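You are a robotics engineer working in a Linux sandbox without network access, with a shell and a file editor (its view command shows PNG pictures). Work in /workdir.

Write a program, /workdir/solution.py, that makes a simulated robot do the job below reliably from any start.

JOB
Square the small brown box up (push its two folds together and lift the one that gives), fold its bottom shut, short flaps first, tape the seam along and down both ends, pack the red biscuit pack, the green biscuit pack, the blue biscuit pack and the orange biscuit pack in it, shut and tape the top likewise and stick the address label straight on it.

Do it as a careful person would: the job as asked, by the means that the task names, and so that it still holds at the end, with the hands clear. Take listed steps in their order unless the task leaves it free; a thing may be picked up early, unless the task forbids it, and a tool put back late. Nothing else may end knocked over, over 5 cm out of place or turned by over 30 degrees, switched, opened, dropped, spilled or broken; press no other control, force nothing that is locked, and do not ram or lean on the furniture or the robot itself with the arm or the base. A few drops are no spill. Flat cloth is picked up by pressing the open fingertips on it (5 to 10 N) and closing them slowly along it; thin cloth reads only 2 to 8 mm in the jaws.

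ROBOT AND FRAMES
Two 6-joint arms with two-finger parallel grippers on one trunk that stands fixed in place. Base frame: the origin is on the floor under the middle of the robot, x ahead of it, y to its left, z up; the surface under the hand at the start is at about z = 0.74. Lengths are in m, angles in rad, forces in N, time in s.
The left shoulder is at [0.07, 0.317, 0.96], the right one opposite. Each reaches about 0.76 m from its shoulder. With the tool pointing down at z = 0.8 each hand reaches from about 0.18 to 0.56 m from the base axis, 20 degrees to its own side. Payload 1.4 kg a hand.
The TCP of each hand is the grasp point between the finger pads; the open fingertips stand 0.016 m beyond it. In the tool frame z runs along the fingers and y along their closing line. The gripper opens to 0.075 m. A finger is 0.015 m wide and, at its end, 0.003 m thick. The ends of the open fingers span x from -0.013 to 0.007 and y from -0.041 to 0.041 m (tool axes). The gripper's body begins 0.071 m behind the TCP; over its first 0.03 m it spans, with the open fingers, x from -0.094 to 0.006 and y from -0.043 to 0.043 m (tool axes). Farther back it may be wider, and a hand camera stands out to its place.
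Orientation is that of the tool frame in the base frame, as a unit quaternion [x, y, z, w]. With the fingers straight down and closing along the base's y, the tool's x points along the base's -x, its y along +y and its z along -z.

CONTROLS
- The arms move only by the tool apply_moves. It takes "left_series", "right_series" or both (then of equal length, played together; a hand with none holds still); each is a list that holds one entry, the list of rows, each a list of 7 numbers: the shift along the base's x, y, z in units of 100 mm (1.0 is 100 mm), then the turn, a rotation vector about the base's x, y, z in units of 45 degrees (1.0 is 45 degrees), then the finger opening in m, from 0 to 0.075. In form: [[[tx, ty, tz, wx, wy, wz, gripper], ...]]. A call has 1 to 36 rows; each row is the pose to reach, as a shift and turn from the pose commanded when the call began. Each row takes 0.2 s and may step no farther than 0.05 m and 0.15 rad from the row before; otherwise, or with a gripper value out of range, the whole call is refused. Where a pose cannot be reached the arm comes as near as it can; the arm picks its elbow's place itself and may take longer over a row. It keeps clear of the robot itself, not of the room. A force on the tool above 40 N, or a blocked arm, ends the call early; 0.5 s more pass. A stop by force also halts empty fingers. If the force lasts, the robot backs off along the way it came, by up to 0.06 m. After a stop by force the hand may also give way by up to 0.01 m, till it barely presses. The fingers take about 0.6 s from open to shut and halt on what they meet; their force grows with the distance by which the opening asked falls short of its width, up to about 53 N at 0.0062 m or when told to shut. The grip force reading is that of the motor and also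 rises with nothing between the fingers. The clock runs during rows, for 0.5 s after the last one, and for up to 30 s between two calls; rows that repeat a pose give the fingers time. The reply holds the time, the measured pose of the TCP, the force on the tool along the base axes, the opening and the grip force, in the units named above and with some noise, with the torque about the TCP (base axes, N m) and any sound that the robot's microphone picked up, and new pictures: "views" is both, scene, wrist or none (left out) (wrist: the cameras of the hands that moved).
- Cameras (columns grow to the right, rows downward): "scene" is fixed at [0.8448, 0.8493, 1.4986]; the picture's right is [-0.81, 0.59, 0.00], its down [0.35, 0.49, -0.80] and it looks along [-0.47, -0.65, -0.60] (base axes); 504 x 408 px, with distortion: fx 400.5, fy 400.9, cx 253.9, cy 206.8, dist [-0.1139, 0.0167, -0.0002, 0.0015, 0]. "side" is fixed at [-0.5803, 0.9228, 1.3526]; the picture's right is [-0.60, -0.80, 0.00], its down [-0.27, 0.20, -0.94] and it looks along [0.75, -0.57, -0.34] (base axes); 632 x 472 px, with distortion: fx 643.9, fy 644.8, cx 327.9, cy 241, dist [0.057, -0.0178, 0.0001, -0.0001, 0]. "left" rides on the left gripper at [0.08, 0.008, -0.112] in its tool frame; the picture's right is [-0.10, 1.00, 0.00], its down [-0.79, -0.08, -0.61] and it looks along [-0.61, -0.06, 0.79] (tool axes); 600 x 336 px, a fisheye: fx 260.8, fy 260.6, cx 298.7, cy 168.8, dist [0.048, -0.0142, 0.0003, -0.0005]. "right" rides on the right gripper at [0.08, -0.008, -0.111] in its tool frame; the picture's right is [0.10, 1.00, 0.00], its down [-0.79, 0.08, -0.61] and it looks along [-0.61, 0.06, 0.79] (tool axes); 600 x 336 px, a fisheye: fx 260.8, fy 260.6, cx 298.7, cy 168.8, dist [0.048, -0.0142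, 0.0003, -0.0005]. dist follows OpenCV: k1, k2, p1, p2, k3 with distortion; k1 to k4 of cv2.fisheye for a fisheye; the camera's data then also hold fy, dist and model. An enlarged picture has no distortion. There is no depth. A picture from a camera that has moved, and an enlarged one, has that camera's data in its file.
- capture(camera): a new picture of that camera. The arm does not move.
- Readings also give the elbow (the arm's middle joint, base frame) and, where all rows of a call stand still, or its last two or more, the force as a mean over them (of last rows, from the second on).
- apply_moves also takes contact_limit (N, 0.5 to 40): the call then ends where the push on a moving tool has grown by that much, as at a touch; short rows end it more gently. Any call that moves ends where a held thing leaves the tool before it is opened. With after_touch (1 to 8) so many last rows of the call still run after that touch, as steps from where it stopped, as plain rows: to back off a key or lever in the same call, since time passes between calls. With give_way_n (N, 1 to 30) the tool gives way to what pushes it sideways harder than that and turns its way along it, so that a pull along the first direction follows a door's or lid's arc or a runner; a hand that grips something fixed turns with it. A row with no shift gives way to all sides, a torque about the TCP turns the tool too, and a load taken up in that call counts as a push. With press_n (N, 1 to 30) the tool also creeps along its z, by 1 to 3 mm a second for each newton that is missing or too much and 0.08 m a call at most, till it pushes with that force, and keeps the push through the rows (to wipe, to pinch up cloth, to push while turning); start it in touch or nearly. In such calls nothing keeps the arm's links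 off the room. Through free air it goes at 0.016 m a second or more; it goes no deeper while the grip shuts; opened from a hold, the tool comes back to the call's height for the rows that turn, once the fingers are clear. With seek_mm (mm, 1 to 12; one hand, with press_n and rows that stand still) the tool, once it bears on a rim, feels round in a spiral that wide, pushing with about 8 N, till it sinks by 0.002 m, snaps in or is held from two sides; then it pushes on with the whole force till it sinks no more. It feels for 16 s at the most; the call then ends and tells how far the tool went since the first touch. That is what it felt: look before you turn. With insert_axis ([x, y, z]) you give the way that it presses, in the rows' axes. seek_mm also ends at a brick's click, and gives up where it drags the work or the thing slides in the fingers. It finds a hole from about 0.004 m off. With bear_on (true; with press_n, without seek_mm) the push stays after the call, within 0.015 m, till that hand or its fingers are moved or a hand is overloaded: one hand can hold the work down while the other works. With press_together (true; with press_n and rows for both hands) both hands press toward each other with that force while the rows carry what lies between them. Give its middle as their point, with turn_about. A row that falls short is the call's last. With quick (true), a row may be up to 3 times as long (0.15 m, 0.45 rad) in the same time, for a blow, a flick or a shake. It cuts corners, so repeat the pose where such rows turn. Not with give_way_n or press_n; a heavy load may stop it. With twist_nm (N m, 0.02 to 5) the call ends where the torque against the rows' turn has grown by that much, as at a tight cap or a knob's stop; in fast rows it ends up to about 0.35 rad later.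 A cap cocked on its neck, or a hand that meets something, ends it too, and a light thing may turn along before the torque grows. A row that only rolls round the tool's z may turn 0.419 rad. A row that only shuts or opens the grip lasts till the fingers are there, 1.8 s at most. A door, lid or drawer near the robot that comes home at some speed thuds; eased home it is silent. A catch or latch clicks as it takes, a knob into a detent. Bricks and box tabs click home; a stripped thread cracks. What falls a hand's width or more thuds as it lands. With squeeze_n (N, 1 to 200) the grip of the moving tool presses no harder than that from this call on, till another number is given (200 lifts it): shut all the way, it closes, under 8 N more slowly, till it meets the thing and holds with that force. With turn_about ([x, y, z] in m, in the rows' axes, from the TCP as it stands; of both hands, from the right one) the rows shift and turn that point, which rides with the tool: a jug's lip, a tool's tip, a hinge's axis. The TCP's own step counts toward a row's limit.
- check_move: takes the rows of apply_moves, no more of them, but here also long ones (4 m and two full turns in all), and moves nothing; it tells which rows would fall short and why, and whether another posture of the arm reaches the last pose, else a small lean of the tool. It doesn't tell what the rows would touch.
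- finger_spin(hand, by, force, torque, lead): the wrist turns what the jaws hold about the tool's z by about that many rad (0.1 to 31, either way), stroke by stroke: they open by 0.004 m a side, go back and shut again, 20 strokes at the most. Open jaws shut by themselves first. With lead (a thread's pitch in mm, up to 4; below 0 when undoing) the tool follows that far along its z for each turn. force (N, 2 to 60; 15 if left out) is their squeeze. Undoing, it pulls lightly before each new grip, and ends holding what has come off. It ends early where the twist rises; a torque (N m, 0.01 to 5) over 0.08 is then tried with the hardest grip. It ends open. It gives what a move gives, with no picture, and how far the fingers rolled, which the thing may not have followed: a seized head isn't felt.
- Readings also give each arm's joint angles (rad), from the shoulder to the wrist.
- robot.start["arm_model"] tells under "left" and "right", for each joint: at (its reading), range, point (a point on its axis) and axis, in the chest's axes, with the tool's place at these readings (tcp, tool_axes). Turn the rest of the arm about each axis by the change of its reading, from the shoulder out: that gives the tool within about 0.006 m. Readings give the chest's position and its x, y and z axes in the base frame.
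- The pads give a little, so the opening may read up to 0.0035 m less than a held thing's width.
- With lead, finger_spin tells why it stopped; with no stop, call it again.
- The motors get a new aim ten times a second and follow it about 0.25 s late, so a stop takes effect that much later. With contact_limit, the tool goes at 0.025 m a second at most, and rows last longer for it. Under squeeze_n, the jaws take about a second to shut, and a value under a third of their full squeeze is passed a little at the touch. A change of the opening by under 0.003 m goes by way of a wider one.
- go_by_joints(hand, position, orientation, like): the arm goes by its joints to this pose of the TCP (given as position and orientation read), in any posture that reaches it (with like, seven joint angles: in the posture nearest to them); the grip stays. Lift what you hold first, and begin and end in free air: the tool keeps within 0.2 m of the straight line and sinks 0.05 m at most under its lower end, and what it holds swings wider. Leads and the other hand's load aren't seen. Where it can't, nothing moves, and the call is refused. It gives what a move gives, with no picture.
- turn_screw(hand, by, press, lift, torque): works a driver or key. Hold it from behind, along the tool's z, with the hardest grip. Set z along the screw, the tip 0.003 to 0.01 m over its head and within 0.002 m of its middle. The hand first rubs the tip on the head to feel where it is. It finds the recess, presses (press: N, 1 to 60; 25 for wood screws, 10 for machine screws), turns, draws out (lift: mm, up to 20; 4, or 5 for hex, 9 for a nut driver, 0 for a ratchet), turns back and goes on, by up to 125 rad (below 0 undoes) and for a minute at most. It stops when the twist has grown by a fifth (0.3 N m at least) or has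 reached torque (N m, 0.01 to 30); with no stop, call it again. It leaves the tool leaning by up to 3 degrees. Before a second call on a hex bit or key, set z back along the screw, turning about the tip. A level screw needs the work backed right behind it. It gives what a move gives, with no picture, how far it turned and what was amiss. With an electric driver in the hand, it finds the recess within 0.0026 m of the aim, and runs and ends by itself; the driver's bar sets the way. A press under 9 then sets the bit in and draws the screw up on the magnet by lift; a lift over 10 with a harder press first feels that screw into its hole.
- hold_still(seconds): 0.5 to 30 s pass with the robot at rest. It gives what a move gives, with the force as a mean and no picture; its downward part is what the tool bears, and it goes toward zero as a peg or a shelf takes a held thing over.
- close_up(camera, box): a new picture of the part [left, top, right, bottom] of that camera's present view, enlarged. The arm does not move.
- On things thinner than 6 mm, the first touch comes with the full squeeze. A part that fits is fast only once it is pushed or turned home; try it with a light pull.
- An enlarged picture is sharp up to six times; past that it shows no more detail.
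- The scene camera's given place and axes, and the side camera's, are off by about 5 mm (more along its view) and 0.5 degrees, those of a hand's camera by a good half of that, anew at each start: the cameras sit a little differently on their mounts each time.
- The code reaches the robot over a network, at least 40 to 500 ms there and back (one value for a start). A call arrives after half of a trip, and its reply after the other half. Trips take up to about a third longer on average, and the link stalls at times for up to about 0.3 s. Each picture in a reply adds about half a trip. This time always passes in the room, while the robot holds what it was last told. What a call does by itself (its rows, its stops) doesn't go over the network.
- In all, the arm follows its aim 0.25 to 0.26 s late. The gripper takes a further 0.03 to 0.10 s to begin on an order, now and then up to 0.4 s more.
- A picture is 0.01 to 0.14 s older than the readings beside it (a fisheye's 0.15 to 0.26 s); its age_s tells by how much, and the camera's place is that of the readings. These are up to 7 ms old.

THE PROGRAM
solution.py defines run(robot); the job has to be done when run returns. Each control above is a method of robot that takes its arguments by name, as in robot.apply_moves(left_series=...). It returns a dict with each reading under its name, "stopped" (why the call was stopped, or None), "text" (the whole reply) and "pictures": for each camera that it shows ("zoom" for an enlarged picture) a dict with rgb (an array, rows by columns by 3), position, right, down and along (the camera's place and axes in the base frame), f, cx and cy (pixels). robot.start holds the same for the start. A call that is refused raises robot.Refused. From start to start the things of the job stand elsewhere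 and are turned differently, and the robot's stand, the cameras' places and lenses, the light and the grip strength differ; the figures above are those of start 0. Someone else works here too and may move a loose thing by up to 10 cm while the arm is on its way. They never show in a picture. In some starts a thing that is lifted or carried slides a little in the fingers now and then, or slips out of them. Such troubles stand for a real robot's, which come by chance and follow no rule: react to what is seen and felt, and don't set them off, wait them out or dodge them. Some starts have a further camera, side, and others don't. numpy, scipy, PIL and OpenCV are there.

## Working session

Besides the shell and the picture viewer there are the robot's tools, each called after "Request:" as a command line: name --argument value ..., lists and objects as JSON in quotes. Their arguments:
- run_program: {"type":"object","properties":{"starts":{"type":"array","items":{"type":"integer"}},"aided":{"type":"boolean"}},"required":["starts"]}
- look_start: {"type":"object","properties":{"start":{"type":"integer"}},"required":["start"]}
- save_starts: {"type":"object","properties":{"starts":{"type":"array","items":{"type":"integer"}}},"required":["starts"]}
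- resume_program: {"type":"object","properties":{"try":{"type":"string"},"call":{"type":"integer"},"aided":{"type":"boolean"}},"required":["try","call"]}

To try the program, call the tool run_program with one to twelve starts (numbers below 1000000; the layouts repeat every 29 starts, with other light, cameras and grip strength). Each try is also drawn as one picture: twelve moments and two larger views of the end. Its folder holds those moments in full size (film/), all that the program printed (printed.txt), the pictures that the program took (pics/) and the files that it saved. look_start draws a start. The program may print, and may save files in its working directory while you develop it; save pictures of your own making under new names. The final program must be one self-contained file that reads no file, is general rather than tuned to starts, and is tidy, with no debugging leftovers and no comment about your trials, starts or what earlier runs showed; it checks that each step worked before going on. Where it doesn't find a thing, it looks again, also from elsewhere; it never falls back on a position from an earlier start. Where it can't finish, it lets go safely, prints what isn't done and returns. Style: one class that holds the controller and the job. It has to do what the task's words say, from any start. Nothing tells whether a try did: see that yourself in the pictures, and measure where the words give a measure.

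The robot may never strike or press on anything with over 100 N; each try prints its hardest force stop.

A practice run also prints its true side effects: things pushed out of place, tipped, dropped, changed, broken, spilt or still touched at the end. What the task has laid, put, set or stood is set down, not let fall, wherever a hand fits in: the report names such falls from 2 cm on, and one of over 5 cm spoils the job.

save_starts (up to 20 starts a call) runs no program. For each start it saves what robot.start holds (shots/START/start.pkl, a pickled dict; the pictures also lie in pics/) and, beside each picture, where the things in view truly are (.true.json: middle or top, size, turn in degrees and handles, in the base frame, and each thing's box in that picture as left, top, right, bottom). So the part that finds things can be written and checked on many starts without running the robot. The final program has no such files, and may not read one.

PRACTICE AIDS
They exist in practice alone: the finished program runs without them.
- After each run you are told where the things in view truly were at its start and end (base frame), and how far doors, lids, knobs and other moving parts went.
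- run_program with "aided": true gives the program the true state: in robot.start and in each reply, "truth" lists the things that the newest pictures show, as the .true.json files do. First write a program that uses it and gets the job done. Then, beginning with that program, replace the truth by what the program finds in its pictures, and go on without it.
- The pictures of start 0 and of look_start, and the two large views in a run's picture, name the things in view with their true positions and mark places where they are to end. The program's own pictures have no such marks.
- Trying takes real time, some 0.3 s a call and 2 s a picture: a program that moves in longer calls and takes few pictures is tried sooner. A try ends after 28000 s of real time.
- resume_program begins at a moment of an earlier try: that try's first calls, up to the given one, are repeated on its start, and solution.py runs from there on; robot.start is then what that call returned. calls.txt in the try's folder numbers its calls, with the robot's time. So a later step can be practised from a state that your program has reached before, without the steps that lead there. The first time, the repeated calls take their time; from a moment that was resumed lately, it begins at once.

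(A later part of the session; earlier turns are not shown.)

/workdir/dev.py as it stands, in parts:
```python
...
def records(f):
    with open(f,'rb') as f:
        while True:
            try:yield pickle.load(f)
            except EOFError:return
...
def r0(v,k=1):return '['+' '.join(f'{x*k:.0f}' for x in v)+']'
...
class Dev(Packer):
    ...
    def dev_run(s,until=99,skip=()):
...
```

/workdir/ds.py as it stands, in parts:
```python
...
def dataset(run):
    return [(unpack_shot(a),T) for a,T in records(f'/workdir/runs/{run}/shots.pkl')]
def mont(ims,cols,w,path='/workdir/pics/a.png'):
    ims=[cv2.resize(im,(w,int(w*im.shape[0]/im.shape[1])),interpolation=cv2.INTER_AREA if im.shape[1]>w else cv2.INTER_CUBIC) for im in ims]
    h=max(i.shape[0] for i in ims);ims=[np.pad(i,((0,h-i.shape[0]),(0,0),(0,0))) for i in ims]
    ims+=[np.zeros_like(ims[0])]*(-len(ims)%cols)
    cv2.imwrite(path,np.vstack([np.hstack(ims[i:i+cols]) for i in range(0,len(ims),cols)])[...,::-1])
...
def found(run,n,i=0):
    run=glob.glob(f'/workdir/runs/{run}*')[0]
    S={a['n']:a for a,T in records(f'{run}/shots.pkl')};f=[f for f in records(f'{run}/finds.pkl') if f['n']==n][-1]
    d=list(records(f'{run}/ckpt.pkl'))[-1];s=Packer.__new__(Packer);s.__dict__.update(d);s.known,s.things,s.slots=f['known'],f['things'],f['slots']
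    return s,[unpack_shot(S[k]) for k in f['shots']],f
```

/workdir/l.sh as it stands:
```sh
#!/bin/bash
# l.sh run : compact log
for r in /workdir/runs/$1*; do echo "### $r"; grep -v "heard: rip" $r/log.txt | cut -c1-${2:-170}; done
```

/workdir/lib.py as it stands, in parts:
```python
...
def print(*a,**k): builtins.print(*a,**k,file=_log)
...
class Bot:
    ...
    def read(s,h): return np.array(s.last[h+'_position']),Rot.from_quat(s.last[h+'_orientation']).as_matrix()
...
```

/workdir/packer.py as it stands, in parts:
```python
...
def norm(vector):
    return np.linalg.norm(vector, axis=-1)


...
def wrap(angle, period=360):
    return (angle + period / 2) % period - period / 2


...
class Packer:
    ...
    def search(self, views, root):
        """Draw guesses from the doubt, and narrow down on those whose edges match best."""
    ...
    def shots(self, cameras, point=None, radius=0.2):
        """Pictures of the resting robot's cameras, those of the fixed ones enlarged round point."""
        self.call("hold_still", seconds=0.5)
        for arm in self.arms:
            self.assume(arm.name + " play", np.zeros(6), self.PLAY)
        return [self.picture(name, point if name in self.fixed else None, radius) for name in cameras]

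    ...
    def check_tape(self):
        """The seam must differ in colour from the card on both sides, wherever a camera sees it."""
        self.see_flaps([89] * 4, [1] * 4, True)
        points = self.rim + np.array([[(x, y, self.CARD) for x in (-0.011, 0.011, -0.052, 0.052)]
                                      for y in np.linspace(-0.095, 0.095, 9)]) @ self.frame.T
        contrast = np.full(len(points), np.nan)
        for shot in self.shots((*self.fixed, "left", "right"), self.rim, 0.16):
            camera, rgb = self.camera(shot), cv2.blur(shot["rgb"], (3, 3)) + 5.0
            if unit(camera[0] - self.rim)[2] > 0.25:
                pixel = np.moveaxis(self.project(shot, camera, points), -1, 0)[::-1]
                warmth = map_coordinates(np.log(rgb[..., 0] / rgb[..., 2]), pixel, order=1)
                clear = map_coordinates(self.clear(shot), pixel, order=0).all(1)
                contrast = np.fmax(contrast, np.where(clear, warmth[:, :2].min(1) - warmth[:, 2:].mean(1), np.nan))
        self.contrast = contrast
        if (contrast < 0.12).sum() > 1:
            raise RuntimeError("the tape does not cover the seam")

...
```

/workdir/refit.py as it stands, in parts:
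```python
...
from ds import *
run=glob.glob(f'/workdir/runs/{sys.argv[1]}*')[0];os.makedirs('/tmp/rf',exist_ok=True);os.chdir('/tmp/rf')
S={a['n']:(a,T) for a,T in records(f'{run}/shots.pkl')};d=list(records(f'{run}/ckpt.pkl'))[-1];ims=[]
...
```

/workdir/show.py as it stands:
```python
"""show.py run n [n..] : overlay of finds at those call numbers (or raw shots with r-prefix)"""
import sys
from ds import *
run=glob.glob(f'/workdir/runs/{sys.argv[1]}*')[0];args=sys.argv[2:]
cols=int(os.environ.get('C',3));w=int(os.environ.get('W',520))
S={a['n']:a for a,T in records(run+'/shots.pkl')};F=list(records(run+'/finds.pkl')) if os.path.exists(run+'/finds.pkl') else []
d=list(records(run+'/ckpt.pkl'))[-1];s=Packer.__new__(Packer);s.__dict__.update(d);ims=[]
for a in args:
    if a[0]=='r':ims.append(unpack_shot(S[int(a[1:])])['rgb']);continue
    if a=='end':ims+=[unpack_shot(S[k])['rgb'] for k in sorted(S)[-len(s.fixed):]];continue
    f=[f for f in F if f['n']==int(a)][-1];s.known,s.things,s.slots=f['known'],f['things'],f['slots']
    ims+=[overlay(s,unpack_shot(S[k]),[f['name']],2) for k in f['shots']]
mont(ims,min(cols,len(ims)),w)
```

```bash
cd /workdir && ./l.sh 061 170; ls runs/061*/film | tail -3; python3 - <<'E'
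from ds import *
import glob
fs=sorted(glob.glob('/workdir/runs/061*/film/*'))[-2:]
mont([cv2.imread(f)[...,::-1] for f in fs],2,640)
E
```

```text
### /workdir/runs/061_start3
== 23 turn_along call 528 t=889
  [536] find box slr 0.74 2s at [431 20 791] ypr [78 0 0] rack -0 up [89 89 89 89] | err [2 1 1] yaw 0.3 th 90 Bb=90 Bt=90 Fb=90 Ft=90 Lt=90 Rt=90
== 24 take_label call 536 t=899
  [541] find feeder r 0.91 0s at [501 -437 823] ypr [0 -0 -0] | err [0.6 -1.8 -0.2] yaw 0.3 tilt 0
== 25 stick_label call 546 t=924
  [550] find box sl 0.69 2s at [431 20 791] ypr [78 0 0] rack -0 up [89 89 89 89] | err [3 1 1] yaw -0.2 th 90 Bt=90 Fb=90 Ft=90 Lt=90 Rt=90
  [558] find label slr 0.93 1s at [430 -3 841] ypr [168 0 -0] | err [0.5 1.1 1.5] yaw -0.1 tilt 0
== 26 press_label call 558 t=944
== end call 573 t=972
09_937s.png
10_972s.png
11_972s.png
```

View /workdir/pics/a.png

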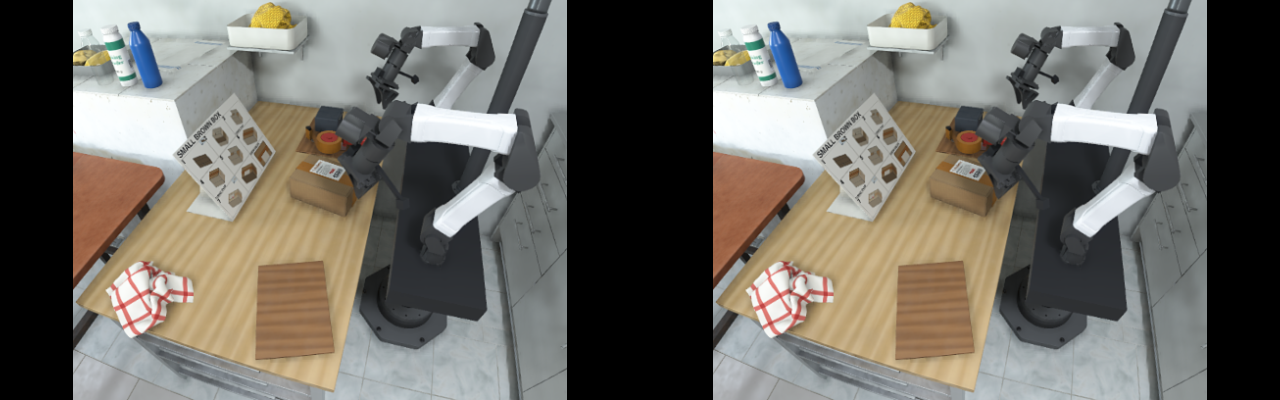

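```bash
cd /workdir; cat > full.sh <<'E'
#!/bin/bash
cat > /workdir/solution.py <<F
import sys
sys.path.insert(0,'/workdir')
from dev import *
def run(robot):
    s=Dev(robot);${2:-pass};s.dev_run(${1:-99})
F
E
chmod +x full.sh; ./full.sh
```

```text
(no output)
```

Request:
run_program --starts '[0,1,2,5]' --aided true

```text
start 0: the program ran to its end; ended at 599 s after 335 calls; force stops 0; side effects: none; picture: runs/062_start0/film.png
truly, at the start (base frame, m): red biscuit pack middle [0.498, 0.402, 0.767], turned 148.0 degrees; small brown box inside top [0.544, 0.182, 0.818], turned 178.0 degrees; green biscuit pack middle [0.542, 0.487, 0.767], turned 151.0 degrees; blue biscuit pack middle [0.37, 0.467, 0.767], turned 154.0 degrees; orange biscuit pack middle [0.413, 0.553, 0.767], turned 157.0 degrees; address label middle [0.495, -0.437, 0.823], turned -89.0 degrees; small brown box right top flap middle [0.356, 0.063, 0.744], turned to -0.0 degrees (shut 90.0, open 0.0); small brown box back top flap middle [0.391, 0.058, 0.751], turned to 0.0 degrees (shut 90.0, open 0.0); small brown box right wall middle [0.358, 0.145, 0.744], turned to 2.0 degrees (shut 90.0, open 0.0); small brown box back wall middle [0.393, 0.144, 0.751], turned to 178.0 degrees (shut 90.0, open 0.0); small brown box right bottom flap middle [0.36, 0.228, 0.744], turned to -0.0 degrees (shut 90.0, open 0.0); small brown box back bottom flap middle [0.395, 0.231, 0.751], turned to 0.0 degrees (shut 90.0, open 0.0); small brown box front top flap middle [0.54, 0.054, 0.742], turned to 0.0 degrees (shut 90.0, open 0.0); pack board middle [0.456, 0.477, 0.744], turned 63.0 degrees; small brown box left top flap middle [0.576, 0.057, 0.748], turned to 0.0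 degrees (shut 90.0, open 0.0); small brown box left wall middle [0.578, 0.139, 0.748], turned to 2.0 degrees (shut 90.0, open 0.0)
truly, at the end (base frame, m): small brown box middle [0.473, 0.021, 0.79], turned -91.0 degrees; red biscuit pack middle [0.318, 0.273, 0.759], turned 150.0 degrees; green biscuit pack middle [0.542, 0.487, 0.767], turned 151.0 degrees; blue biscuit pack middle [0.37, 0.467, 0.767], turned 154.0 degrees; orange biscuit pack middle [0.413, 0.553, 0.767], turned 157.0 degrees; address label middle [0.495, -0.437, 0.823], turned -89.0 degrees; small brown box left top flap middle [0.397, 0.132, 0.872], turned to 1.5 degrees (shut 90.0, open 0.0); small brown box left wall middle [0.397, 0.133, 0.79], turned to 89.3 degrees (shut 90.0, open 0.0); small brown box left bottom flap middle [0.397, 0.095, 0.745], turned to 89.8 degrees (shut 90.0, open 0.0); small brown box back top flap middle [0.32, 0.021, 0.876], turned to 1.2 degrees (shut 90.0, open 0.0); red tape gun middle [0.357, -0.328, 0.777], turned 77.0 degrees; small brown box back wall middle [0.319, 0.021, 0.79], turned to 90.7 degrees (shut 90.0, open 0.0); small brown box right top flap middle [0.395, -0.091, 0.872], turned to 0.1 degrees (shut 90.0, open 0.0); small brown box back bottom flap middle [0.357, 0.021, 0.742], turned to 90.1 degrees (shut 90.0, open 0.0); small brown box front top flap middle [0.473, 0.021, 0.876], turned to -0.0 degrees (shut 90.0, open 0.0); small brown box front bottom flap middle [0.434, 0.022, 0.742], turned to 90.1 degrees (shut 90.0, open 0.0)
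truly, parts that move: small brown box right top flap turns from 90 (shut) to 0 (open) degrees: -0 at the start, -0 to 0.1 on the way, 0.1 at the end; small brown box back top flap turns from 90 (shut) to 0 (open) degrees: 0 at the start, -2.2 to 1.3 on the way, 1.2 at the end; small brown box right wall turns from 90 (shut) to 0 (open) degrees: 2 at the start, 2 to 95.4 on the way, 89.3 at the end; small brown box back wall turns from 90 (shut) to 0 (open) degrees: 178 at the start, 84.6 to 178 on the way, 90.7 at the end; small brown box right bottom flap turns from 90 (shut) to 0 (open) degrees: -0 at the start, -0.1 to 113.6 on the way, 89.8 at the end; small brown box back bottom flap turns from 90 (shut) to 0 (open) degrees: 0 at the start, -1.5 to 90.3 on the way, 90.1 at the end; small brown box front top flap turns from 90 (shut) to 0 (open) degrees: 0 at the start, 0 to 5.7 on the way, -0 at the end; small brown box left top flap turns from 90 (shut) to 0 (open) degrees: 0 at the start, 0 to 4.3 on the way, 1.5 at the end
FAILED RuntimeError('stopped in row 4 (left hand): the held thing left the tool; the commanded pose is now the measured one')

start 1: the program ran to its end; ended at 538 s after 318 calls; force stops 0; side effects: biscuit pack green is still touched; picture: runs/062_start1/film.png
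truly, at the start (base frame, m): small brown box middle [0.444, 0.055, 0.742], turned -90.0 degrees; red biscuit pack middle [0.437, 0.325, 0.767], turned 93.0 degrees; small brown box inside top [0.402, 0.055, 0.818], turned -90.0 degrees; green biscuit pack middle [0.532, 0.337, 0.767], turned 96.0 degrees; blue biscuit pack middle [0.418, 0.467, 0.767], turned 99.0 degrees; orange biscuit pack middle [0.513, 0.48, 0.767], turned 102.0 degrees; address label middle [0.5, -0.485, 0.823], turned -90.0 degrees; small brown box back bottom flap middle [0.358, -0.095, 0.751], turned to 0.0 degrees (shut 90.0, open 0.0); small brown box right bottom flap middle [0.362, -0.13, 0.744], turned to -0.0 degrees (shut 90.0, open 0.0); small brown box front bottom flap middle [0.358, 0.055, 0.742], turned to 0.0 degrees (shut 90.0, open 0.0); small brown box left bottom flap middle [0.362, 0.09, 0.748], turned to 0.0 degrees (shut 90.0, open 0.0); small brown box back wall middle [0.445, -0.095, 0.751], turned to 178.0 degrees (shut 90.0, open 0.0); small brown box left wall middle [0.444, 0.09, 0.748], turned to 2.0 degrees (shut 90.0, open 0.0); small brown box back top flap middle [0.531, -0.095, 0.751], turned to 0.0 degrees (shut 90.0, open 0.0); small brown box front top flap middle [0.531, 0.055, 0.742], turned to 0.0 degrees (shut 90.0, open 0.0); small brown box left top flap middle [0.527, 0.09, 0.748], turned to 0.0 degrees (shut 90.0, open 0.0)
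truly, at the end (base frame, m): small brown box middle [0.475, 0.026, 0.79], turned -91.0 degrees; red biscuit pack middle [0.434, 0.079, 0.766], turned 87.0 degrees; green biscuit pack middle [0.511, 0.334, 0.778], turned 105.0 degrees; blue biscuit pack middle [0.418, 0.467, 0.767], turned 99.0 degrees; orange biscuit pack middle [0.513, 0.48, 0.767], turned 102.0 degrees; address label middle [0.5, -0.485, 0.823], turned -90.0 degrees; pack board middle [0.475, 0.402, 0.744], turned 8.0 degrees; small brown box right top flap middle [0.396, -0.084, 0.872], turned to 1.5 degrees (shut 90.0, open 0.0); red tape gun middle [0.385, -0.378, 0.777], turned 66.0 degrees; small brown box left wall middle [0.399, 0.138, 0.79], turned to 89.5 degrees (shut 90.0, open 0.0); small brown box left top flap middle [0.399, 0.137, 0.872], turned to 1.4 degrees (shut 90.0, open 0.0); small brown box right wall middle [0.396, -0.085, 0.79], turned to 89.5 degrees (shut 90.0, open 0.0); small brown box left bottom flap middle [0.399, 0.1, 0.745], turned to 89.7 degrees (shut 90.0, open 0.0); small brown box back top flap middle [0.321, 0.027, 0.876], turned to 0.8 degrees (shut 90.0, open 0.0); checked tea towel middle [0.836, 0.512, 0.758], its own corners [[0.687, 0.503, 0.741], [0.822, 0.441, 0.743], [0.91, 0.555, 0.741], [0.811, 0.61, 0.742]], 28% lying open; tape board middle [0.455, -0.405, 0.744], turned -90.0 degrees
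truly, parts that move: small brown box back bottom flap turns from 90 (shut) to 0 (open) degrees: 0 at the start, -1.1 to 90.3 on the way, 90 at the end; small brown box right bottom flap turns from 90 (shut) to 0 (open) degrees: -0 at the start, -0 to 115.9 on the way, 89.7 at the end; small brown box front bottom flap turns from 90 (shut) to 0 (open) degrees: 0 at the start, -0.3 to 90.3 on the way, 90.1 at the end; small brown box left bottom flap turns from 90 (shut) to 0 (open) degrees: 0 at the start, 0 to 120.3 on the way, 89.7 at the end; small brown box back wall turns from 90 (shut) to 0 (open) degrees: 178 at the start, 83.9 to 178 on the way, 90.5 at the end; small brown box left wall turns from 90 (shut) to 0 (open) degrees: 2 at the start, 2 to 96.1 on the way, 89.5 at the end; small brown box back top flap turns from 90 (shut) to 0 (open) degrees: 0 at the start, -2.4 to 1.4 on the way, 0.8 at the end; small brown box front top flap turns from 90 (shut) to 0 (open) degrees: 0 at the start, -0.3 to 4.5 on the way, -0.3 at the end
FAILED RuntimeError('missed the green pack')

start 2: the program ran to its end; ended at 1251 s after 616 calls; force stops 0; side effects: none; picture: runs/062_start2/film.png
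truly, at the start (base frame, m): small brown box middle [0.502, 0.149, 0.742], turned -77.0 degrees; red biscuit pack middle [0.532, 0.388, 0.767], turned 74.0 degrees; small brown box inside top [0.461, 0.14, 0.818], turned -77.0 degrees; green biscuit pack middle [0.626, 0.369, 0.767], turned 77.0 degrees; blue biscuit pack middle [0.562, 0.529, 0.767], turned 80.0 degrees; orange biscuit pack middle [0.656, 0.51, 0.767], turned 83.0 degrees; address label middle [0.549, -0.392, 0.823], turned -98.0 degrees; small brown box back bottom flap middle [0.453, -0.017, 0.751], turned to 0.0 degrees (shut 90.0, open 0.0); small brown box front bottom flap middle [0.418, 0.129, 0.742], turned to 0.0 degrees (shut 90.0, open 0.0); small brown box left bottom flap middle [0.414, 0.164, 0.748], turned to 0.0 degrees (shut 90.0, open 0.0); small brown box back wall middle [0.537, 0.004, 0.751], turned to 178.0 degrees (shut 90.0, open 0.0); small brown box left wall middle [0.494, 0.184, 0.748], turned to 2.0 degrees (shut 90.0, open 0.0); small brown box back top flap middle [0.621, 0.024, 0.751], turned to 0.0 degrees (shut 90.0, open 0.0); small brown box front top flap middle [0.586, 0.17, 0.742], turned to 0.0 degrees (shut 90.0, open 0.0); small brown box left top flap middle [0.574, 0.203, 0.748], turned to 0.0 degrees (shut 90.0, open 0.0); red tape gun middle [0.524, -0.225, 0.777], turned -3.0 degrees
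truly, at the end (base frame, m): small brown box middle [0.418, 0.093, 0.79], turned 0.0 degrees; red biscuit pack middle [0.361, 0.055, 0.766], turned -176.0 degrees; green biscuit pack middle [0.472, 0.054, 0.766], turned -5.0 degrees; blue biscuit pack middle [0.367, -0.005, 0.766], turned 0.0 degrees; orange biscuit pack middle [0.469, -0.007, 0.766], turned 0.0 degrees; address label middle [0.423, -0.013, 0.84], turned -91.0 degrees; small brown box front top flap middle [0.418, 0.055, 0.838], turned to 90.2 degrees (shut 90.0, open 0.0); small brown box left top flap middle [0.344, 0.017, 0.834], turned to 89.9 degrees (shut 90.0, open 0.0); small brown box back top flap middle [0.418, -0.023, 0.838], turned to 89.9 degrees (shut 90.0, open 0.0); small brown box left wall middle [0.306, 0.017, 0.79], turned to 89.4 degrees (shut 90.0, open 0.0); small brown box back wall middle [0.418, -0.061, 0.79], turned to 90.6 degrees (shut 90.0, open 0.0); small brown box left bottom flap middle [0.344, 0.017, 0.745], turned to 89.7 degrees (shut 90.0, open 0.0); tape board middle [0.515, -0.306, 0.744], turned -98.0 degrees; small brown box front bottom flap middle [0.418, 0.055, 0.742], turned to 90.0 degrees (shut 90.0, open 0.0); red tape gun middle [0.525, -0.224, 0.777], turned -3.0 degrees; small brown box right top flap middle [0.492, 0.015, 0.834], turned to 89.9 degrees (shut 90.0, open 0.0)
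truly, parts that move: small brown box back bottom flap turns from 90 (shut) to 0 (open) degrees: 0 at the start, -1.1 to 90.3 on the way, 90 at the end; small brown box front bottom flap turns from 90 (shut) to 0 (open) degrees: 0 at the start, 0 to 90.3 on the way, 90 at the end; small brown box left bottom flap turns from 90 (shut) to 0 (open) degrees: 0 at the start, 0 to 119.7 on the way, 89.7 at the end; small brown box back wall turns from 90 (shut) to 0 (open) degrees: 178 at the start, 82.4 to 178 on the way, 90.6 at the end; small brown box left wall turns from 90 (shut) to 0 (open) degrees: 2 at the start, 2 to 97.6 on the way, 89.4 at the end; small brown box back top flap turns from 90 (shut) to 0 (open) degrees: 0 at the start, -1.3 to 90.3 on the way, 89.9 at the end; small brown box front top flap turns from 90 (shut) to 0 (open) degrees: 0 at the start, -1.4 to 90.3 on the way, 90.2 at the end; small brown box left top flap turns from 90 (shut) to 0 (open) degrees: 0 at the start, -1.1 to 116.6 on the way, 89.9 at the end

start 5: the program ran to its end; ended at 488 s after 292 calls; force stops 0; side effects: none; picture: runs/062_start5/film.png
truly, at the start (base frame, m): small brown box middle [0.484, 0.071, 0.742], turned -90.0 degrees; red biscuit pack middle [0.591, 0.376, 0.767], turned -167.0 degrees; small brown box inside top [0.442, 0.071, 0.818], turned -90.0 degrees; green biscuit pack middle [0.562, 0.468, 0.767], turned -164.0 degrees; blue biscuit pack middle [0.454, 0.332, 0.767], turned -161.0 degrees; orange biscuit pack middle [0.425, 0.423, 0.767], turned -158.0 degrees; address label middle [0.55, -0.439, 0.823], turned -93.0 degrees; small brown box back bottom flap middle [0.399, -0.079, 0.751], turned to 0.0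 degrees (shut 90.0, open 0.0); small brown box right bottom flap middle [0.403, -0.115, 0.744], turned to -0.0 degrees (shut 90.0, open 0.0); small brown box front bottom flap middle [0.398, 0.07, 0.742], turned to 0.0 degrees (shut 90.0, open 0.0); small brown box left bottom flap middle [0.402, 0.106, 0.748], turned to 0.0 degrees (shut 90.0, open 0.0); small brown box back wall middle [0.485, -0.079, 0.751], turned to 178.0 degrees (shut 90.0, open 0.0); small brown box left wall middle [0.484, 0.106, 0.748], turned to 2.0 degrees (shut 90.0, open 0.0); small brown box back top flap middle [0.572, -0.078, 0.751], turned to 0.0 degrees (shut 90.0, open 0.0); pack board middle [0.508, 0.4, 0.744], turned 108.0 degrees; small brown box front top flap middle [0.571, 0.072, 0.742], turned to 0.0 degrees (shut 90.0, open 0.0)
truly, at the end (base frame, m): small brown box middle [0.465, 0.033, 0.79], turned -90.0 degrees; red biscuit pack middle [0.464, 0.224, 0.759], turned -170.0 degrees; small brown box inside top [0.388, 0.033, 0.748], turned -90.0 degrees; green biscuit pack middle [0.57, 0.475, 0.767], turned -167.0 degrees; blue biscuit pack middle [0.454, 0.353, 0.767], turned -169.0 degrees; orange biscuit pack middle [0.43, 0.44, 0.767], turned -161.0 degrees; address label middle [0.55, -0.439, 0.823], turned -93.0 degrees; small brown box left top flap middle [0.389, 0.143, 0.872], turned to 1.5 degrees (shut 90.0, open 0.0); small brown box left wall middle [0.389, 0.144, 0.79], turned to 88.9 degrees (shut 90.0, open 0.0); small brown box left bottom flap middle [0.389, 0.105, 0.745], turned to 89.8 degrees (shut 90.0, open 0.0); small brown box front top flap middle [0.465, 0.033, 0.876], turned to 0.2 degrees (shut 90.0, open 0.0); small brown box back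 top flap middle [0.312, 0.031, 0.876], turned to 1.1 degrees (shut 90.0, open 0.0); small brown box front bottom flap middle [0.427, 0.033, 0.742], turned to 90.1 degrees (shut 90.0, open 0.0); pack board middle [0.512, 0.412, 0.744], turned 104.0 degrees; small brown box right top flap middle [0.387, -0.08, 0.872], turned to 0.4 degrees (shut 90.0, open 0.0); small brown box back wall middle [0.311, 0.031, 0.79], turned to 91.1 degrees (shut 90.0, open 0.0)
truly, parts that move: small brown box back bottom flap turns from 90 (shut) to 0 (open) degrees: 0 at the start, -1.5 to 90.3 on the way, 90.1 at the end; small brown box right bottom flap turns from 90 (shut) to 0 (open) degrees: -0 at the start, -0 to 116.7 on the way, 89.8 at the end; small brown box front bottom flap turns from 90 (shut) to 0 (open) degrees: 0 at the start, -1.5 to 90.3 on the way, 90.1 at the end; small brown box left bottom flap turns from 90 (shut) to 0 (open) degrees: 0 at the start, 0 to 115.5 on the way, 89.8 at the end; small brown box back wall turns from 90 (shut) to 0 (open) degrees: 178 at the start, 82.2 to 178 on the way, 91.1 at the end; small brown box left wall turns from 90 (shut) to 0 (open) degrees: 2 at the start, 2 to 97.8 on the way, 88.9 at the end; small brown box back top flap turns from 90 (shut) to 0 (open) degrees: 0 at the start, -0.6 to 1.4 on the way, 1.1 at the end; small brown box front top flap turns from 90 (shut) to 0 (open) degrees: 0 at the start, 0 to 4.7 on the way, 0.2 at the end
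FAILED RuntimeError('the red pack is out of reach')
```

```bash
cd /workdir; for n in 0 1 5; do echo "## $n"; sed -n '/== 15/,$p' runs/062_start$n/log.txt | cut -c1-200; sed -n '/grab_pack\|<lambda>/,$p' runs/062_start$n/moves.txt | grep -A100 "pack" | tail -12; done
```

```text
## 0
== 15 fill call 316 t=559
  [320] find red l 0.80 0s at [498 410 767] ypr [59 -0 0] | err [0.1 8.3 -0.2] yaw 0.5 tilt 0
  [330] find red l 0.63 0s at [313 278 759] ypr [59 -0 -0] | err [7.3 1.4 -0.0] yaw -0.2 tilt 0
  [333] TEXT ['stopped in row 4 (left hand): the held thing left the tool; the commanded pose is now the measured one']
FAILED RuntimeError('stopped in row 4 (left hand): the held thing left the tool; the commanded pose is now the measured one') ['fill:1285', 'pack:1258', 'grab_pack:1232', 'go:301', 'move:83', 'move:29
[321] grab_pack:1227 L [499 412 784] e[1 2 -2] 1° w72 F[1 -1 3]
[322] grab_pack:1228 L [498 413 781] e[-0 2 -5] 1° w49 F[2 -1 3]
[323] grab_pack:1232 L [499 413 862] e[1 2 -4] 1° w49 F[-0 -1 -3]
[324] bring_near:1243 L [306 283 771] e[-5 0 -2] 1° w49 F[0 2 3]
[325] let_go:714 L [307 283 771] e[-5 0 -3] 1° w49 F[0 0 5]
[326] let_go:715 L [307 283 771] e[-5 1 -2] 1° w72 F[0 0 0]
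[327] bring_near:1245 L [318 281 876] e[7 -1 2] 2° w72 F[1 -1 -2]
[328] come_to:671 L [345 260 877] e[-2 1 0] 1° w72 F[-6 3 -1]
[331] grab_pack:1227 L [346 259 774] e[-2 1 -3] 0° w72 F[0 1 3]
[332] grab_pack:1228 L [347 258 773] e[-2 1 -4] 1° w49 F[0 2 3]
[333] grab_pack:1232 L [345 259 860] e[0 0 0] 0° w24 F[0 0 -0]
## 1
== 15 fill call 289 t=486
  [293] find red l 0.78 0s at [439 329 767] ypr [3 -0 -0] | err [1.9 3.8 -0.0] yaw -0.5 tilt 0
  [301] find box sr 0.76 2s at [400 29 790] ypr [-1 -0 0] rack 1 up [-0 1 -0 1] | err [2 3 -0] yaw -0.2 th 90 Bb=90 Bt=1 Fb=90 Ft=-0 Lt=1 Rt=2
  [303] find red l 0.71 0s at [396 73 964] ypr [-1 -0 0] | err [0.2 3.5 -1.5] yaw 1.0 tilt 8
  [311] find red sl 0.83 0s at [435 85 766] ypr [-1 -0 -0] | err [1.1 5.9 0.4] yaw 1.5 tilt 0
  [314] find green l 0.83 0s at [534 341 767] ypr [6 0 0] | err [2.4 4.0 -0.2] yaw -0.1 tilt 0
FAILED RuntimeError('missed the green pack') ['fill:1285', 'pack:1255', 'grab_pack:1230']
[295] grab_pack:1228 L [440 289 782] e[-1 1 -3] 0° w49 F[0 0 3]
[296] grab_pack:1232 L [442 288 864] e[1 0 -1] 1° w49 F[0 1 -5]
[297] pack:1259 L [444 288 979] e[4 0 -1] 1° w49 F[-3 1 -3]
[298] above:1267 L [396 36 986] e[-4 1 1] 1° w49 F[-9 8 -6]
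[304] pack:1273 L [429 45 819] e[-2 -0 3] 0° w49 F[2 -3 -1]
[305] pack:1274 L [430 45 788] e[-1 -0 -2] 0° w49 F[-0 -0 3]
[306] let_go:714 L [431 45 787] e[-1 -0 -3] 1° w49 F[-1 0 2]
[307] let_go:715 L [431 45 787] e[-1 -0 -3] 1° w59 F[-3 1 2]
[308] pack:1276 L [400 34 962] e[-0 -1 -5] 1° w59 F[-5 3 -3]
[312] come_to:671 L [529 381 885] e[-2 1 0] 1° w72 F[0 0 2]
[315] grab_pack:1227 L [528 382 803] e[-2 2 18] 1° w72 F[5 -0 12]
[316] grab_pack:1228 L [533 382 782] e[3 3 -2] 1° w0 F[0 -1 2]
## 5
== 15 fill call 279 t=464
  [283] find red l 0.83 0s at [607 381 767] ypr [-80 0 0] | err [12.7 -1.6 0.1] yaw 0.2 tilt 0
FAILED RuntimeError('the red pack is out of reach') ['fill:1285', 'pack:1258', 'grab_pack:1224', 'come_to:671', '<lambda>:1224', 'grip:1222']
[284] grab_pack:1227 L [586 377 785] e[-1 -1 0] 0° w72 F[1 -1 3]
[285] grab_pack:1228 L [588 377 785] e[0 -1 -0] 1° w49 F[5 1 4]
[286] grab_pack:1232 L [589 378 861] e[1 -0 -4] 1° w49 F[0 0 -4]
[287] bring_near:1243 L [456 216 775] e[-4 0 -2] 1° w49 F[1 0 2]
[288] let_go:714 L [457 216 775] e[-3 -0 -2] 0° w49 F[-0 2 4]
[289] let_go:715 L [457 216 774] e[-3 0 -3] 1° w72 F[-2 1 2]
[290] bring_near:1245 L [465 214 880] e[4 -2 3] 1° w72 F[-0 0 -2]
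```

```bash
cd /workdir && cat > sm.py <<'E'
"""sm.py run : one-line-per-start summary of weak finds, big errors, sounds"""
import sys,glob,re
for d in sorted(glob.glob(f'/workdir/runs/{sys.argv[1]}*')):
    L=open(d+'/log.txt').read().split('\n');o=[];st=''
    for l in L:
        if l.startswith('=='):st=l.split()[1]
        m=re.search(r'\[(\d+)\] find (.+?) ([lrs]+) ([\d.]+)',l)
        if m:
            e=re.search(r'err \[([^\]]+)\]',l);e=max(abs(float(x)) for x in e.group(1).split()) if e else 0
            if float(m.group(4))<.6 or e>(9 if m.group(2)=='gun' else 6) and st!='0':o.append(f'{st}:[{m.group(1)}]{m.group(2)} {m.group(4)} e{e:.0f}')
        elif 'TEXT' in l and not re.fullmatch(r".*\['heard: (rip|, )+'\]",l):o.append(st+':'+re.sub(r"[']|TEXT |heard: ",'',l.strip())[:70])
        elif l.startswith(('FAILED','RETRY')):o.append(l[:150])
        elif 'contrast' in l:o.append('tape %.2f'%min(float(x) for x in re.findall(r'-?\d+\.\d*',l)))
    print(d.split('/')[-1],[l for l in L if l.startswith('==')][-1],'|','; '.join(o))
E
python3 sm.py 062; for n in 0 1 2 5; do grep -A8 "== 2 slide" runs/062_start$n/log.txt | grep -c find; sed -n '/== 3 sq/,/== 5/p' runs/062_start$n/log.txt | grep find | tail -3 | cut -c1-110; done
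```

```text
062_start0 == 15 fill call 316 t=559 | 2:[49]box 0.91 e7; 2:[58]box 0.90 e7; 3:[100]box 0.90 e10; 3:[105]box 0.86 e10; 3:[110]box 0.88 e11; 3:[118]box 0.86 e7; 6:[154]box 0.84 e7; 6:[162]box 0.79 e7; 9:[253] [snap]; tape 0.39; 12:[288]box 0.79 e7; 13:[302]box 0.84 e7; 14:[307]box 0.90 e7; 15:[320]red 0.80 e8; 15:[330]red 0.63 e7; 15:[333] [stopped in row 4 (left hand): the held thing left the tool; the; FAILED RuntimeError('stopped in row 4 (left hand): the held thing left the tool; the commanded pose is now the measured one') ['fill:1285', 'pack:1258
062_start1 == 15 fill call 289 t=486 | 3:[68]box 0.86 e8; 3:[73]box 0.86 e9; 9:[218] [snap]; tape 0.48; FAILED RuntimeError('missed the green pack') ['fill:1285', 'pack:1255', 'grab_pack:1230']
062_start2 == end call 616 t=1251 | 2:[49]box 0.90 e9; 2:[58]box 0.89 e9; 3:[68]box 0.83 e8; 3:[73]box 0.88 e8; 3:[81]box 0.81 e9; 4:[86]box 0.90 e9; 4:[95]box 0.77 e9; 5:[99]gun 0.68 e10; 5:[105]gun 0.80 e10; 5:[112]gun 0.69 e10; 6:[117]box 0.80 e10; 6:[125]box 0.74 e12; 7:[133]box 0.83 e10; 7:[143]box 0.66 e10; 7:[152]box 0.78 e10; 7:[160]box 0.77 e9; 8:[164]gun 0.60 e13; 8:[170]gun 0.60 e16; 9:[217] [rip, snap]; 10:[226]gun 0.58 e13; 10:[233]gun 0.58 e12; 11:[239]box 0.83 e11; tape 0.22; 12:[252]box 0.76 e11; 13:[257]box 0.77 e11; 13:[266]box 0.85 e10; 14:[271]box 0.85 e11; 14:[280]box 0.84 e11; 15:[284]red 0.00 e22; 15:[288]red 0.93 e11; 15:[291]red 0.78 e10; 15:[299]box 0.79 e11; 15:[301]red 0.72 e12; 15:[309]red 0.75 e10; 15:[312]green 0.82 e13; 15:[323]green 0.00 e29; 15:[327]green 0.81 e10; 15:[330]green 0.82 e10; 15:[339]box 0.81 e10; 15:[341]green 0.77 e10; 15:[349]green 0.91 e10; 15:[352]blue 0.82 e11; 15:[363]blue 0.82 e10; 15:[372]box 0.80 e11; 15:[374]blue 0.72 e13; 15:[382]blue 0.81 e12; 15:[385]orange 0.86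 e12; 15:[396]orange 0.72 e10; 15:[405]box 0.76 e11; 15:[407]orange 0.80 e11; 15:[415]orange 0.86 e10; 16:[420]box 0.85 e11; 16:[428]box 0.79 e11; 17:[436]box 0.88 e9; 17:[447]box 0.79 e10; 17:[452]box 0.82 e10; 17:[461]box 0.84 e10; 17:[469]box 0.75 e11; 18:[473]gun 0.62 e12; 18:[479]gun 0.55 e17; 19:[527] [rip, snap]; 20:[536]gun 0.64 e18; 20:[543]gun 0.66 e11; 21:[549]box 0.88 e10; tape 0.31; 22:[558]gun 0.69 e11; 22:[564]gun 0.67 e11; 23:[579]box 0.77 e12; 24:[584]feeder 0.81 e6; 25:[593]box 0.73 e11; 25:[601]label 0.93 e10
062_start5 == 15 fill call 279 t=464 | 2:[49]box 0.90 e10; 2:[58]box 0.91 e10; 3:[68]box 0.84 e11; 3:[73]box 0.81 e11; 3:[81]box 0.88 e11; 4:[86]box 0.90 e11; 4:[95]box 0.76 e11; 6:[117]box 0.81 e10; 6:[125]box 0.80 e8; 7:[133]box 0.81 e9; 7:[143]box 0.71 e10; 7:[152]box 0.81 e9; 7:[160]box 0.87 e10; 8:[171]gun 0.67 e11; 9:[216] [snap]; 10:[225]gun 0.65 e10; 10:[232]gun 0.76 e9; 11:[238]box 0.81 e9; tape 0.50; 12:[251]box 0.76 e11; 13:[256]box 0.76 e10; 13:[265]box 0.81 e11; 14:[270]box 0.85 e10; 14:[279]box 0.79 e11; 15:[283]red 0.83 e13; FAILED RuntimeError('the red pack is out of reach') ['fill:1285', 'pack:1258', 'grab_pack:1224', 'come_to:671', '<lambda>:1224', 'grip:1222']
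7
  [118] find box slr 0.86 1s at [347 123 818] ypr [-3 -0 0] rack -10 up [-2 -0 0 -0] | err [3 7 0] yaw -0.1 th
  [123] find box slr 0.88 1s at [346 122 818] ypr [-3 -0 0] rack -10 up [-1 -0 0 -0] | err [2 6 0] yaw 0.1 th 
  [132] find box slr 0.75 3s at [429 25 864] ypr [1 0 0] rack -7 up [1 -1 -1 0] | err [1 5 0] yaw -0.3 th 83 B
6
  [81] find box slr 0.85 1s at [371 78 818] ypr [0 -0 0] rack -11 up [-1 -1 0 -1] | err [3 5 0] yaw -0.5 th 80
  [86] find box slr 0.88 1s at [370 77 818] ypr [0 -0 0] rack -10 up [-1 -1 0 -1] | err [2 5 0] yaw -0.6 th 80
  [95] find box slr 0.85 1s at [433 29 865] ypr [-1 0 -0] rack -2 up [1 0 -1 -1] | err [3 6 1] yaw 0.5 th 91 B
6
  [81] find box slr 0.81 1s at [421 156 818] ypr [1 -0 0] rack -9 up [-1 -0 0 -2] | err [9 1 1] yaw -0.2 th 81
  [86] find box slr 0.90 1s at [421 153 818] ypr [0 -0 0] rack -8 up [-1 -0 0 -2] | err [9 -1 1] yaw -0.4 th 8
  [95] find box slr 0.77 3s at [431 25 864] ypr [-2 0 -0] rack -3 up [1 -2 1 -1] | err [9 -2 0] yaw -0.2 th 91
6
  [81] find box slr 0.88 1s at [416 104 819] ypr [1 -0 0] rack -9 up [-2 -1 0 1] | err [11 -2 1] yaw -0.1 th 8
  [86] find box slr 0.90 1s at [416 104 818] ypr [1 -0 0] rack -9 up [-2 -1 0 1] | err [11 -2 1] yaw -0.0 th 8
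  [95] find box slr 0.76 3s at [523 32 864] ypr [6 0 0] rack -13 up [2 -0 -1 -0] | err [11 -1 0] yaw -0.3 th 7
```

```bash
cd /workdir && cat > mv.py <<'E'
"""mv.py run : when did loose things move (by the truth beside the pictures)"""
import sys
from ds import *
for d in sorted(glob.glob(f'/workdir/runs/{sys.argv[1]}*')):
    last={};o=[];st=[(c['n'],c.get('stage',0)) for c in records(d+'/ckpt.pkl')]
    for a,T in records(d+'/shots.pkl'):
        g=([s for n,s in st if n<a['n']] or [0])[-1]
        for n,t in T.items():
            if 'flap' in n or 'wall' in n or 'inside' in n or 'centre' not in t or 'box' in n and len(sys.argv)<3 or 'gun' in n and len(sys.argv)<3:continue
            c=np.r_[t['centre'],t.get('yaw',0)]
            if n in last:
                e=c-last[n][1]
                if (norm(e[:3])>.003 or abs(wrap(e[3]))>2) and c[2]<.8 and last[n][1][2]<.8 and not('biscuit' in n and c[1]<.15):o.append(f'{g}:[{last[n][0]}-{a["n"]}] {n.replace(" biscuit pack","")} {r0(e[:3],1e3)} {wrap(e[3]):.0f}°')
            last[n]=(a['n'],c)
    print(d.split('/')[-1],'; '.join(o))
E
python3 mv.py 062; python3 show.py 062_start1 314 end; cp pics/a.png pics/b.png; sed -n '/== 3 sq/,/== 5/p' runs/062_start5/log.txt | tail -3 | cut -c1-150; grep -n "tip\|lambda" runs/062_start5/moves.txt | sed -n 1,14p | cut -c1-140
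```

```text
062_start0 15:[320-330] red [-192 -125 -8] 1°; 15:[330-334] red [12 -4 0] 1°
062_start1 15:[314-317] green [-21 -3 11] 9°
062_start2 3:[73-79] red [5 21 0] 2°; 15:[312-323] green [-269 132 -8] 18°; 15:[352-363] blue [-188 -26 -8] 0°; 15:[385-396] orange [-281 -9 -8] 4°
062_start5 3:[73-79] red [3 7 0] -3°; 3:[73-79] green [8 7 0] -3°; 3:[73-79] blue [0 21 0] -8°; 3:[73-79] orange [5 17 0] -3°; 3:[43-79] pack board [4 12 0] -4°; 15:[283-291] red [-130 -159 -8] 0°
  [86] find box slr 0.90 1s at [416 104 818] ypr [1 -0 0] rack -9 up [-2 -1 0 1] | err [11 -2 1] yaw -0.0 th 81 Bb=0 Bt=0 Lb=0 Lt=1 Rb=0 Rt=0
  [95] find box slr 0.76 3s at [523 32 864] ypr [6 0 0] rack -13 up [2 -0 -1 -0] | err [11 -1 0] yaw -0.3 th 76 Fb=0 Ft=1 Lb=0 Lt=0 Rb=0 Rt=0
== 5 turn_gun call 95 t=156
31:[87] tip:892 L [362 249 817] e[-12 -2 -5] 4° w0 F[-1 3 2] R [366 -49 812] e[-12 -4 -11] 4° w0 F[0 -2 3]
32:[88] tip:893 L [372 232 821] e[-2 3 -1] 1° w0 F[0 8 -2] R [386 -25 824] e[8 -3 1] 2° w0 F[-2 -8 3]
33:[89] tip:894 L [426 231 938] e[-3 1 -0] 1° w0 F[-10 -0 -1] R [434 -24 937] e[2 -3 -1] 1° w0 F[-10 -4 -1]
34:[90] tip:896 L [429 156 937] e[-2 0 -1] 1° w0 F[4 5 0] R [429 -99 930] e[-2 -4 -9] 2° w0 F[9 -2 -2]
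35:[91] tip:898 L [431 198 906] e[0 -0 1] 0° w0 F[-7 -4 0] R [431 -138 907] e[0 -0 3] 0° w0 F[-8 1 1]
125:[257] tip:892 L [360 166 843] e[-14 -0 -10] 5° w0 F[-0 2 2] R [362 -131 842] e[-12 -1 -11] 5° w0 F[1 -1 3]
126:[258] tip:893 L [371 145 849] e[-3 1 -4] 1° w0 F[2 6 2] R [379 -109 852] e[5 -2 -0] 1° w0 F[-4 -5 3]
127:[259] tip:894 L [428 144 943] e[-3 0 -1] 1° w0 F[-8 0 -0] R [429 -109 942] e[-1 -2 -2] 0° w0 F[-9 -1 -1]
128:[260] tip:896 L [428 157 943] e[-2 1 -0] 1° w0 F[-8 -1 -2] R [431 -96 940] e[0 -1 -3] 0° w0 F[6 -4 0]
129:[261] tip:898 L [430 198 882] e[-0 0 2] 0° w0 F[-7 -3 0] R [431 -138 881] e[0 0 1] 0° w0 F[-8 2 1]
131:[271] tip:892 L [374 176 814] e[-14 -2 -9] 5° w0 F[-0 2 1] R [375 -120 811] e[-14 -2 -11] 5° w0 F[0 -2 2]
132:[272] tip:893 L [384 157 819] e[-4 1 -4] 1° w0 F[-1 6 2] R [393 -96 825] e[4 -1 2] 1° w0 F[-3 -6 4]
133:[273] tip:894 L [398 157 889] e[-2 2 0] 1° w0 F[-8 0 -0] R [400 -96 888] e[-1 -1 -1] 1° w0 F[-8 -3 1]
134:[274] tip:896 L [398 157 889] e[-3 2 0] 1° w0 F[-5 1 1] R [400 -95 887] e[-1 -0 -2] 1° w0 F[4 -3 1]
```

View /workdir/pics/a.png

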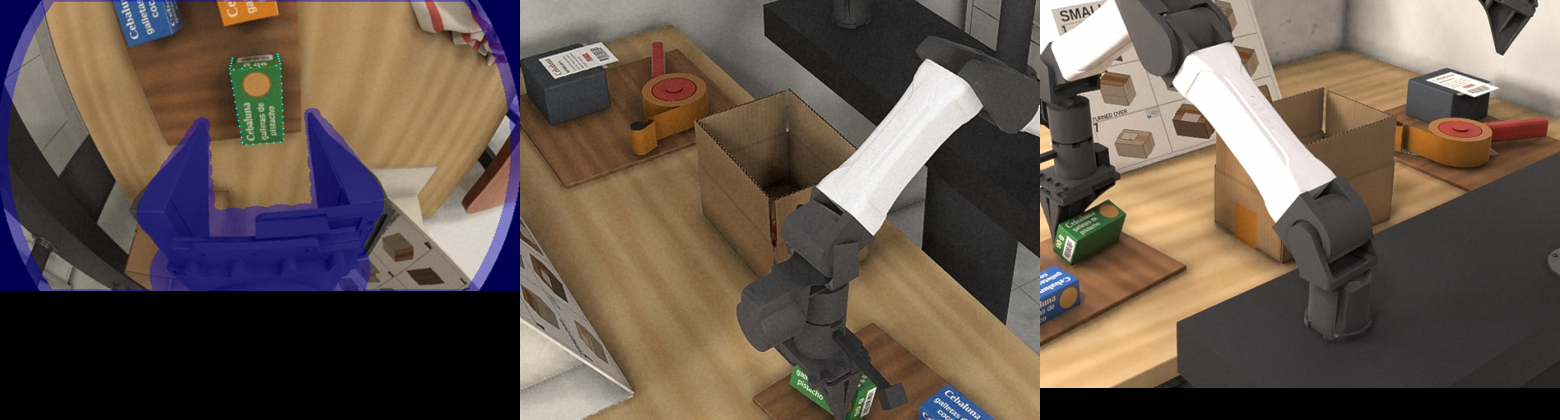

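```bash
cd /workdir && for n in 2 5; do grep "square\|opened" runs/062_start$n/moves.txt | cut -c1-130 | tail -7; done; python3 mock.py 2 5 4 2>&1 | cut -c1-120| head -20; python3 show.py 062_start5 r71 r72 r79
```

```text
[63] square:841 R [429 -81 781] e[-1 4 -3] 1° w16 F[-1 -9 -3]
[64] square:843 L [417 285 757] e[-0 -3 0] 2° w0 F[1 15 11] R [429 -79 783] e[-1 6 -1] 0° w16 F[2 -12 -4]
[69] square:843 L [418 284 757] e[-0 -4 1] 2° w0 F[4 20 11] R [428 -77 784] e[-2 7 -0] 0° w16 F[2 -18 -2]
[74] square:855 L [418 290 756] e[0 1 0] 1° w0 F[2 6 8] R [426 57 909] e[0 -7 5] 1° w15 F[-8 -10 6]
[75] square:857 L [411 459 923] e[-0 3 -3] 3° w0 F[-1 -1 -4] m-0.06
[76] square:860 R [426 65 908] e[1 2 3] 1° w15 F[7 5 3]
[77] square:863 R [427 -19 940] e[-2 -2 -5] 1° w15 F[9 2 1]
[63] square:841 R [420 -132 784] e[-1 7 -3] 0° w16 F[-2 -8 -4]
[64] square:843 L [414 235 756] e[-2 -4 1] 2° w0 F[4 15 10] R [421 -129 788] e[0 10 2] 0° w16 F[-3 -13 -3]
[69] square:843 L [415 235 757] e[-1 -3 1] 2° w0 F[1 20 11] R [420 -128 788] e[-1 11 2] 1° w17 F[-0 -15 -2]
[74] square:855 L [416 239 756] e[-0 1 0] 2° w0 F[1 4 6] R [419 9 912] e[-3 -4 5] 1° w15 F[-8 -9 7]
[75] square:857 L [419 408 926] e[4 2 -1] 1° w0 F[-9 -5 -3] m0.02
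[76] square:860 R [422 16 911] e[0 3 4] 1° w15 F[7 4 4]
[77] square:863 R [419 -68 943] e[-3 -1 -4] 1° w15 F[8 2 1]
Traceback (most recent call last):
  File "/workdir/packer.py", line 671, in come_to
    move()
    ~~~~^^
  File "/workdir/packer.py", line 1224, in <lambda>
    self.come_to(name, ("left",), lambda: self.swing(left, *self.easy(left, grip()[0] + 0.1 * UP, grip()[1]), 0.072))
                                                                            ~~~~^^
  File "/workdir/packer.py", line 1222, in grip
    raise RuntimeError(f"the {name} pack is out of reach")
RuntimeError: the red pack is out of reach
2 drag:803 r lean x1 2:-10
2 drag:804 r lean x1 2:-10
2 drag:805 r lean x1 2:-9
3 square:833 l red x1 2:4
3 square:839 l red x1 2:4
3 square:843 l red x1 2:4
3 square:855 l red x1 2:4
3 square:857 l red x1 2:0
3 square:857 l lean x2 4:-4 2:-3
3 square:833 l blue x1 5:-5
```

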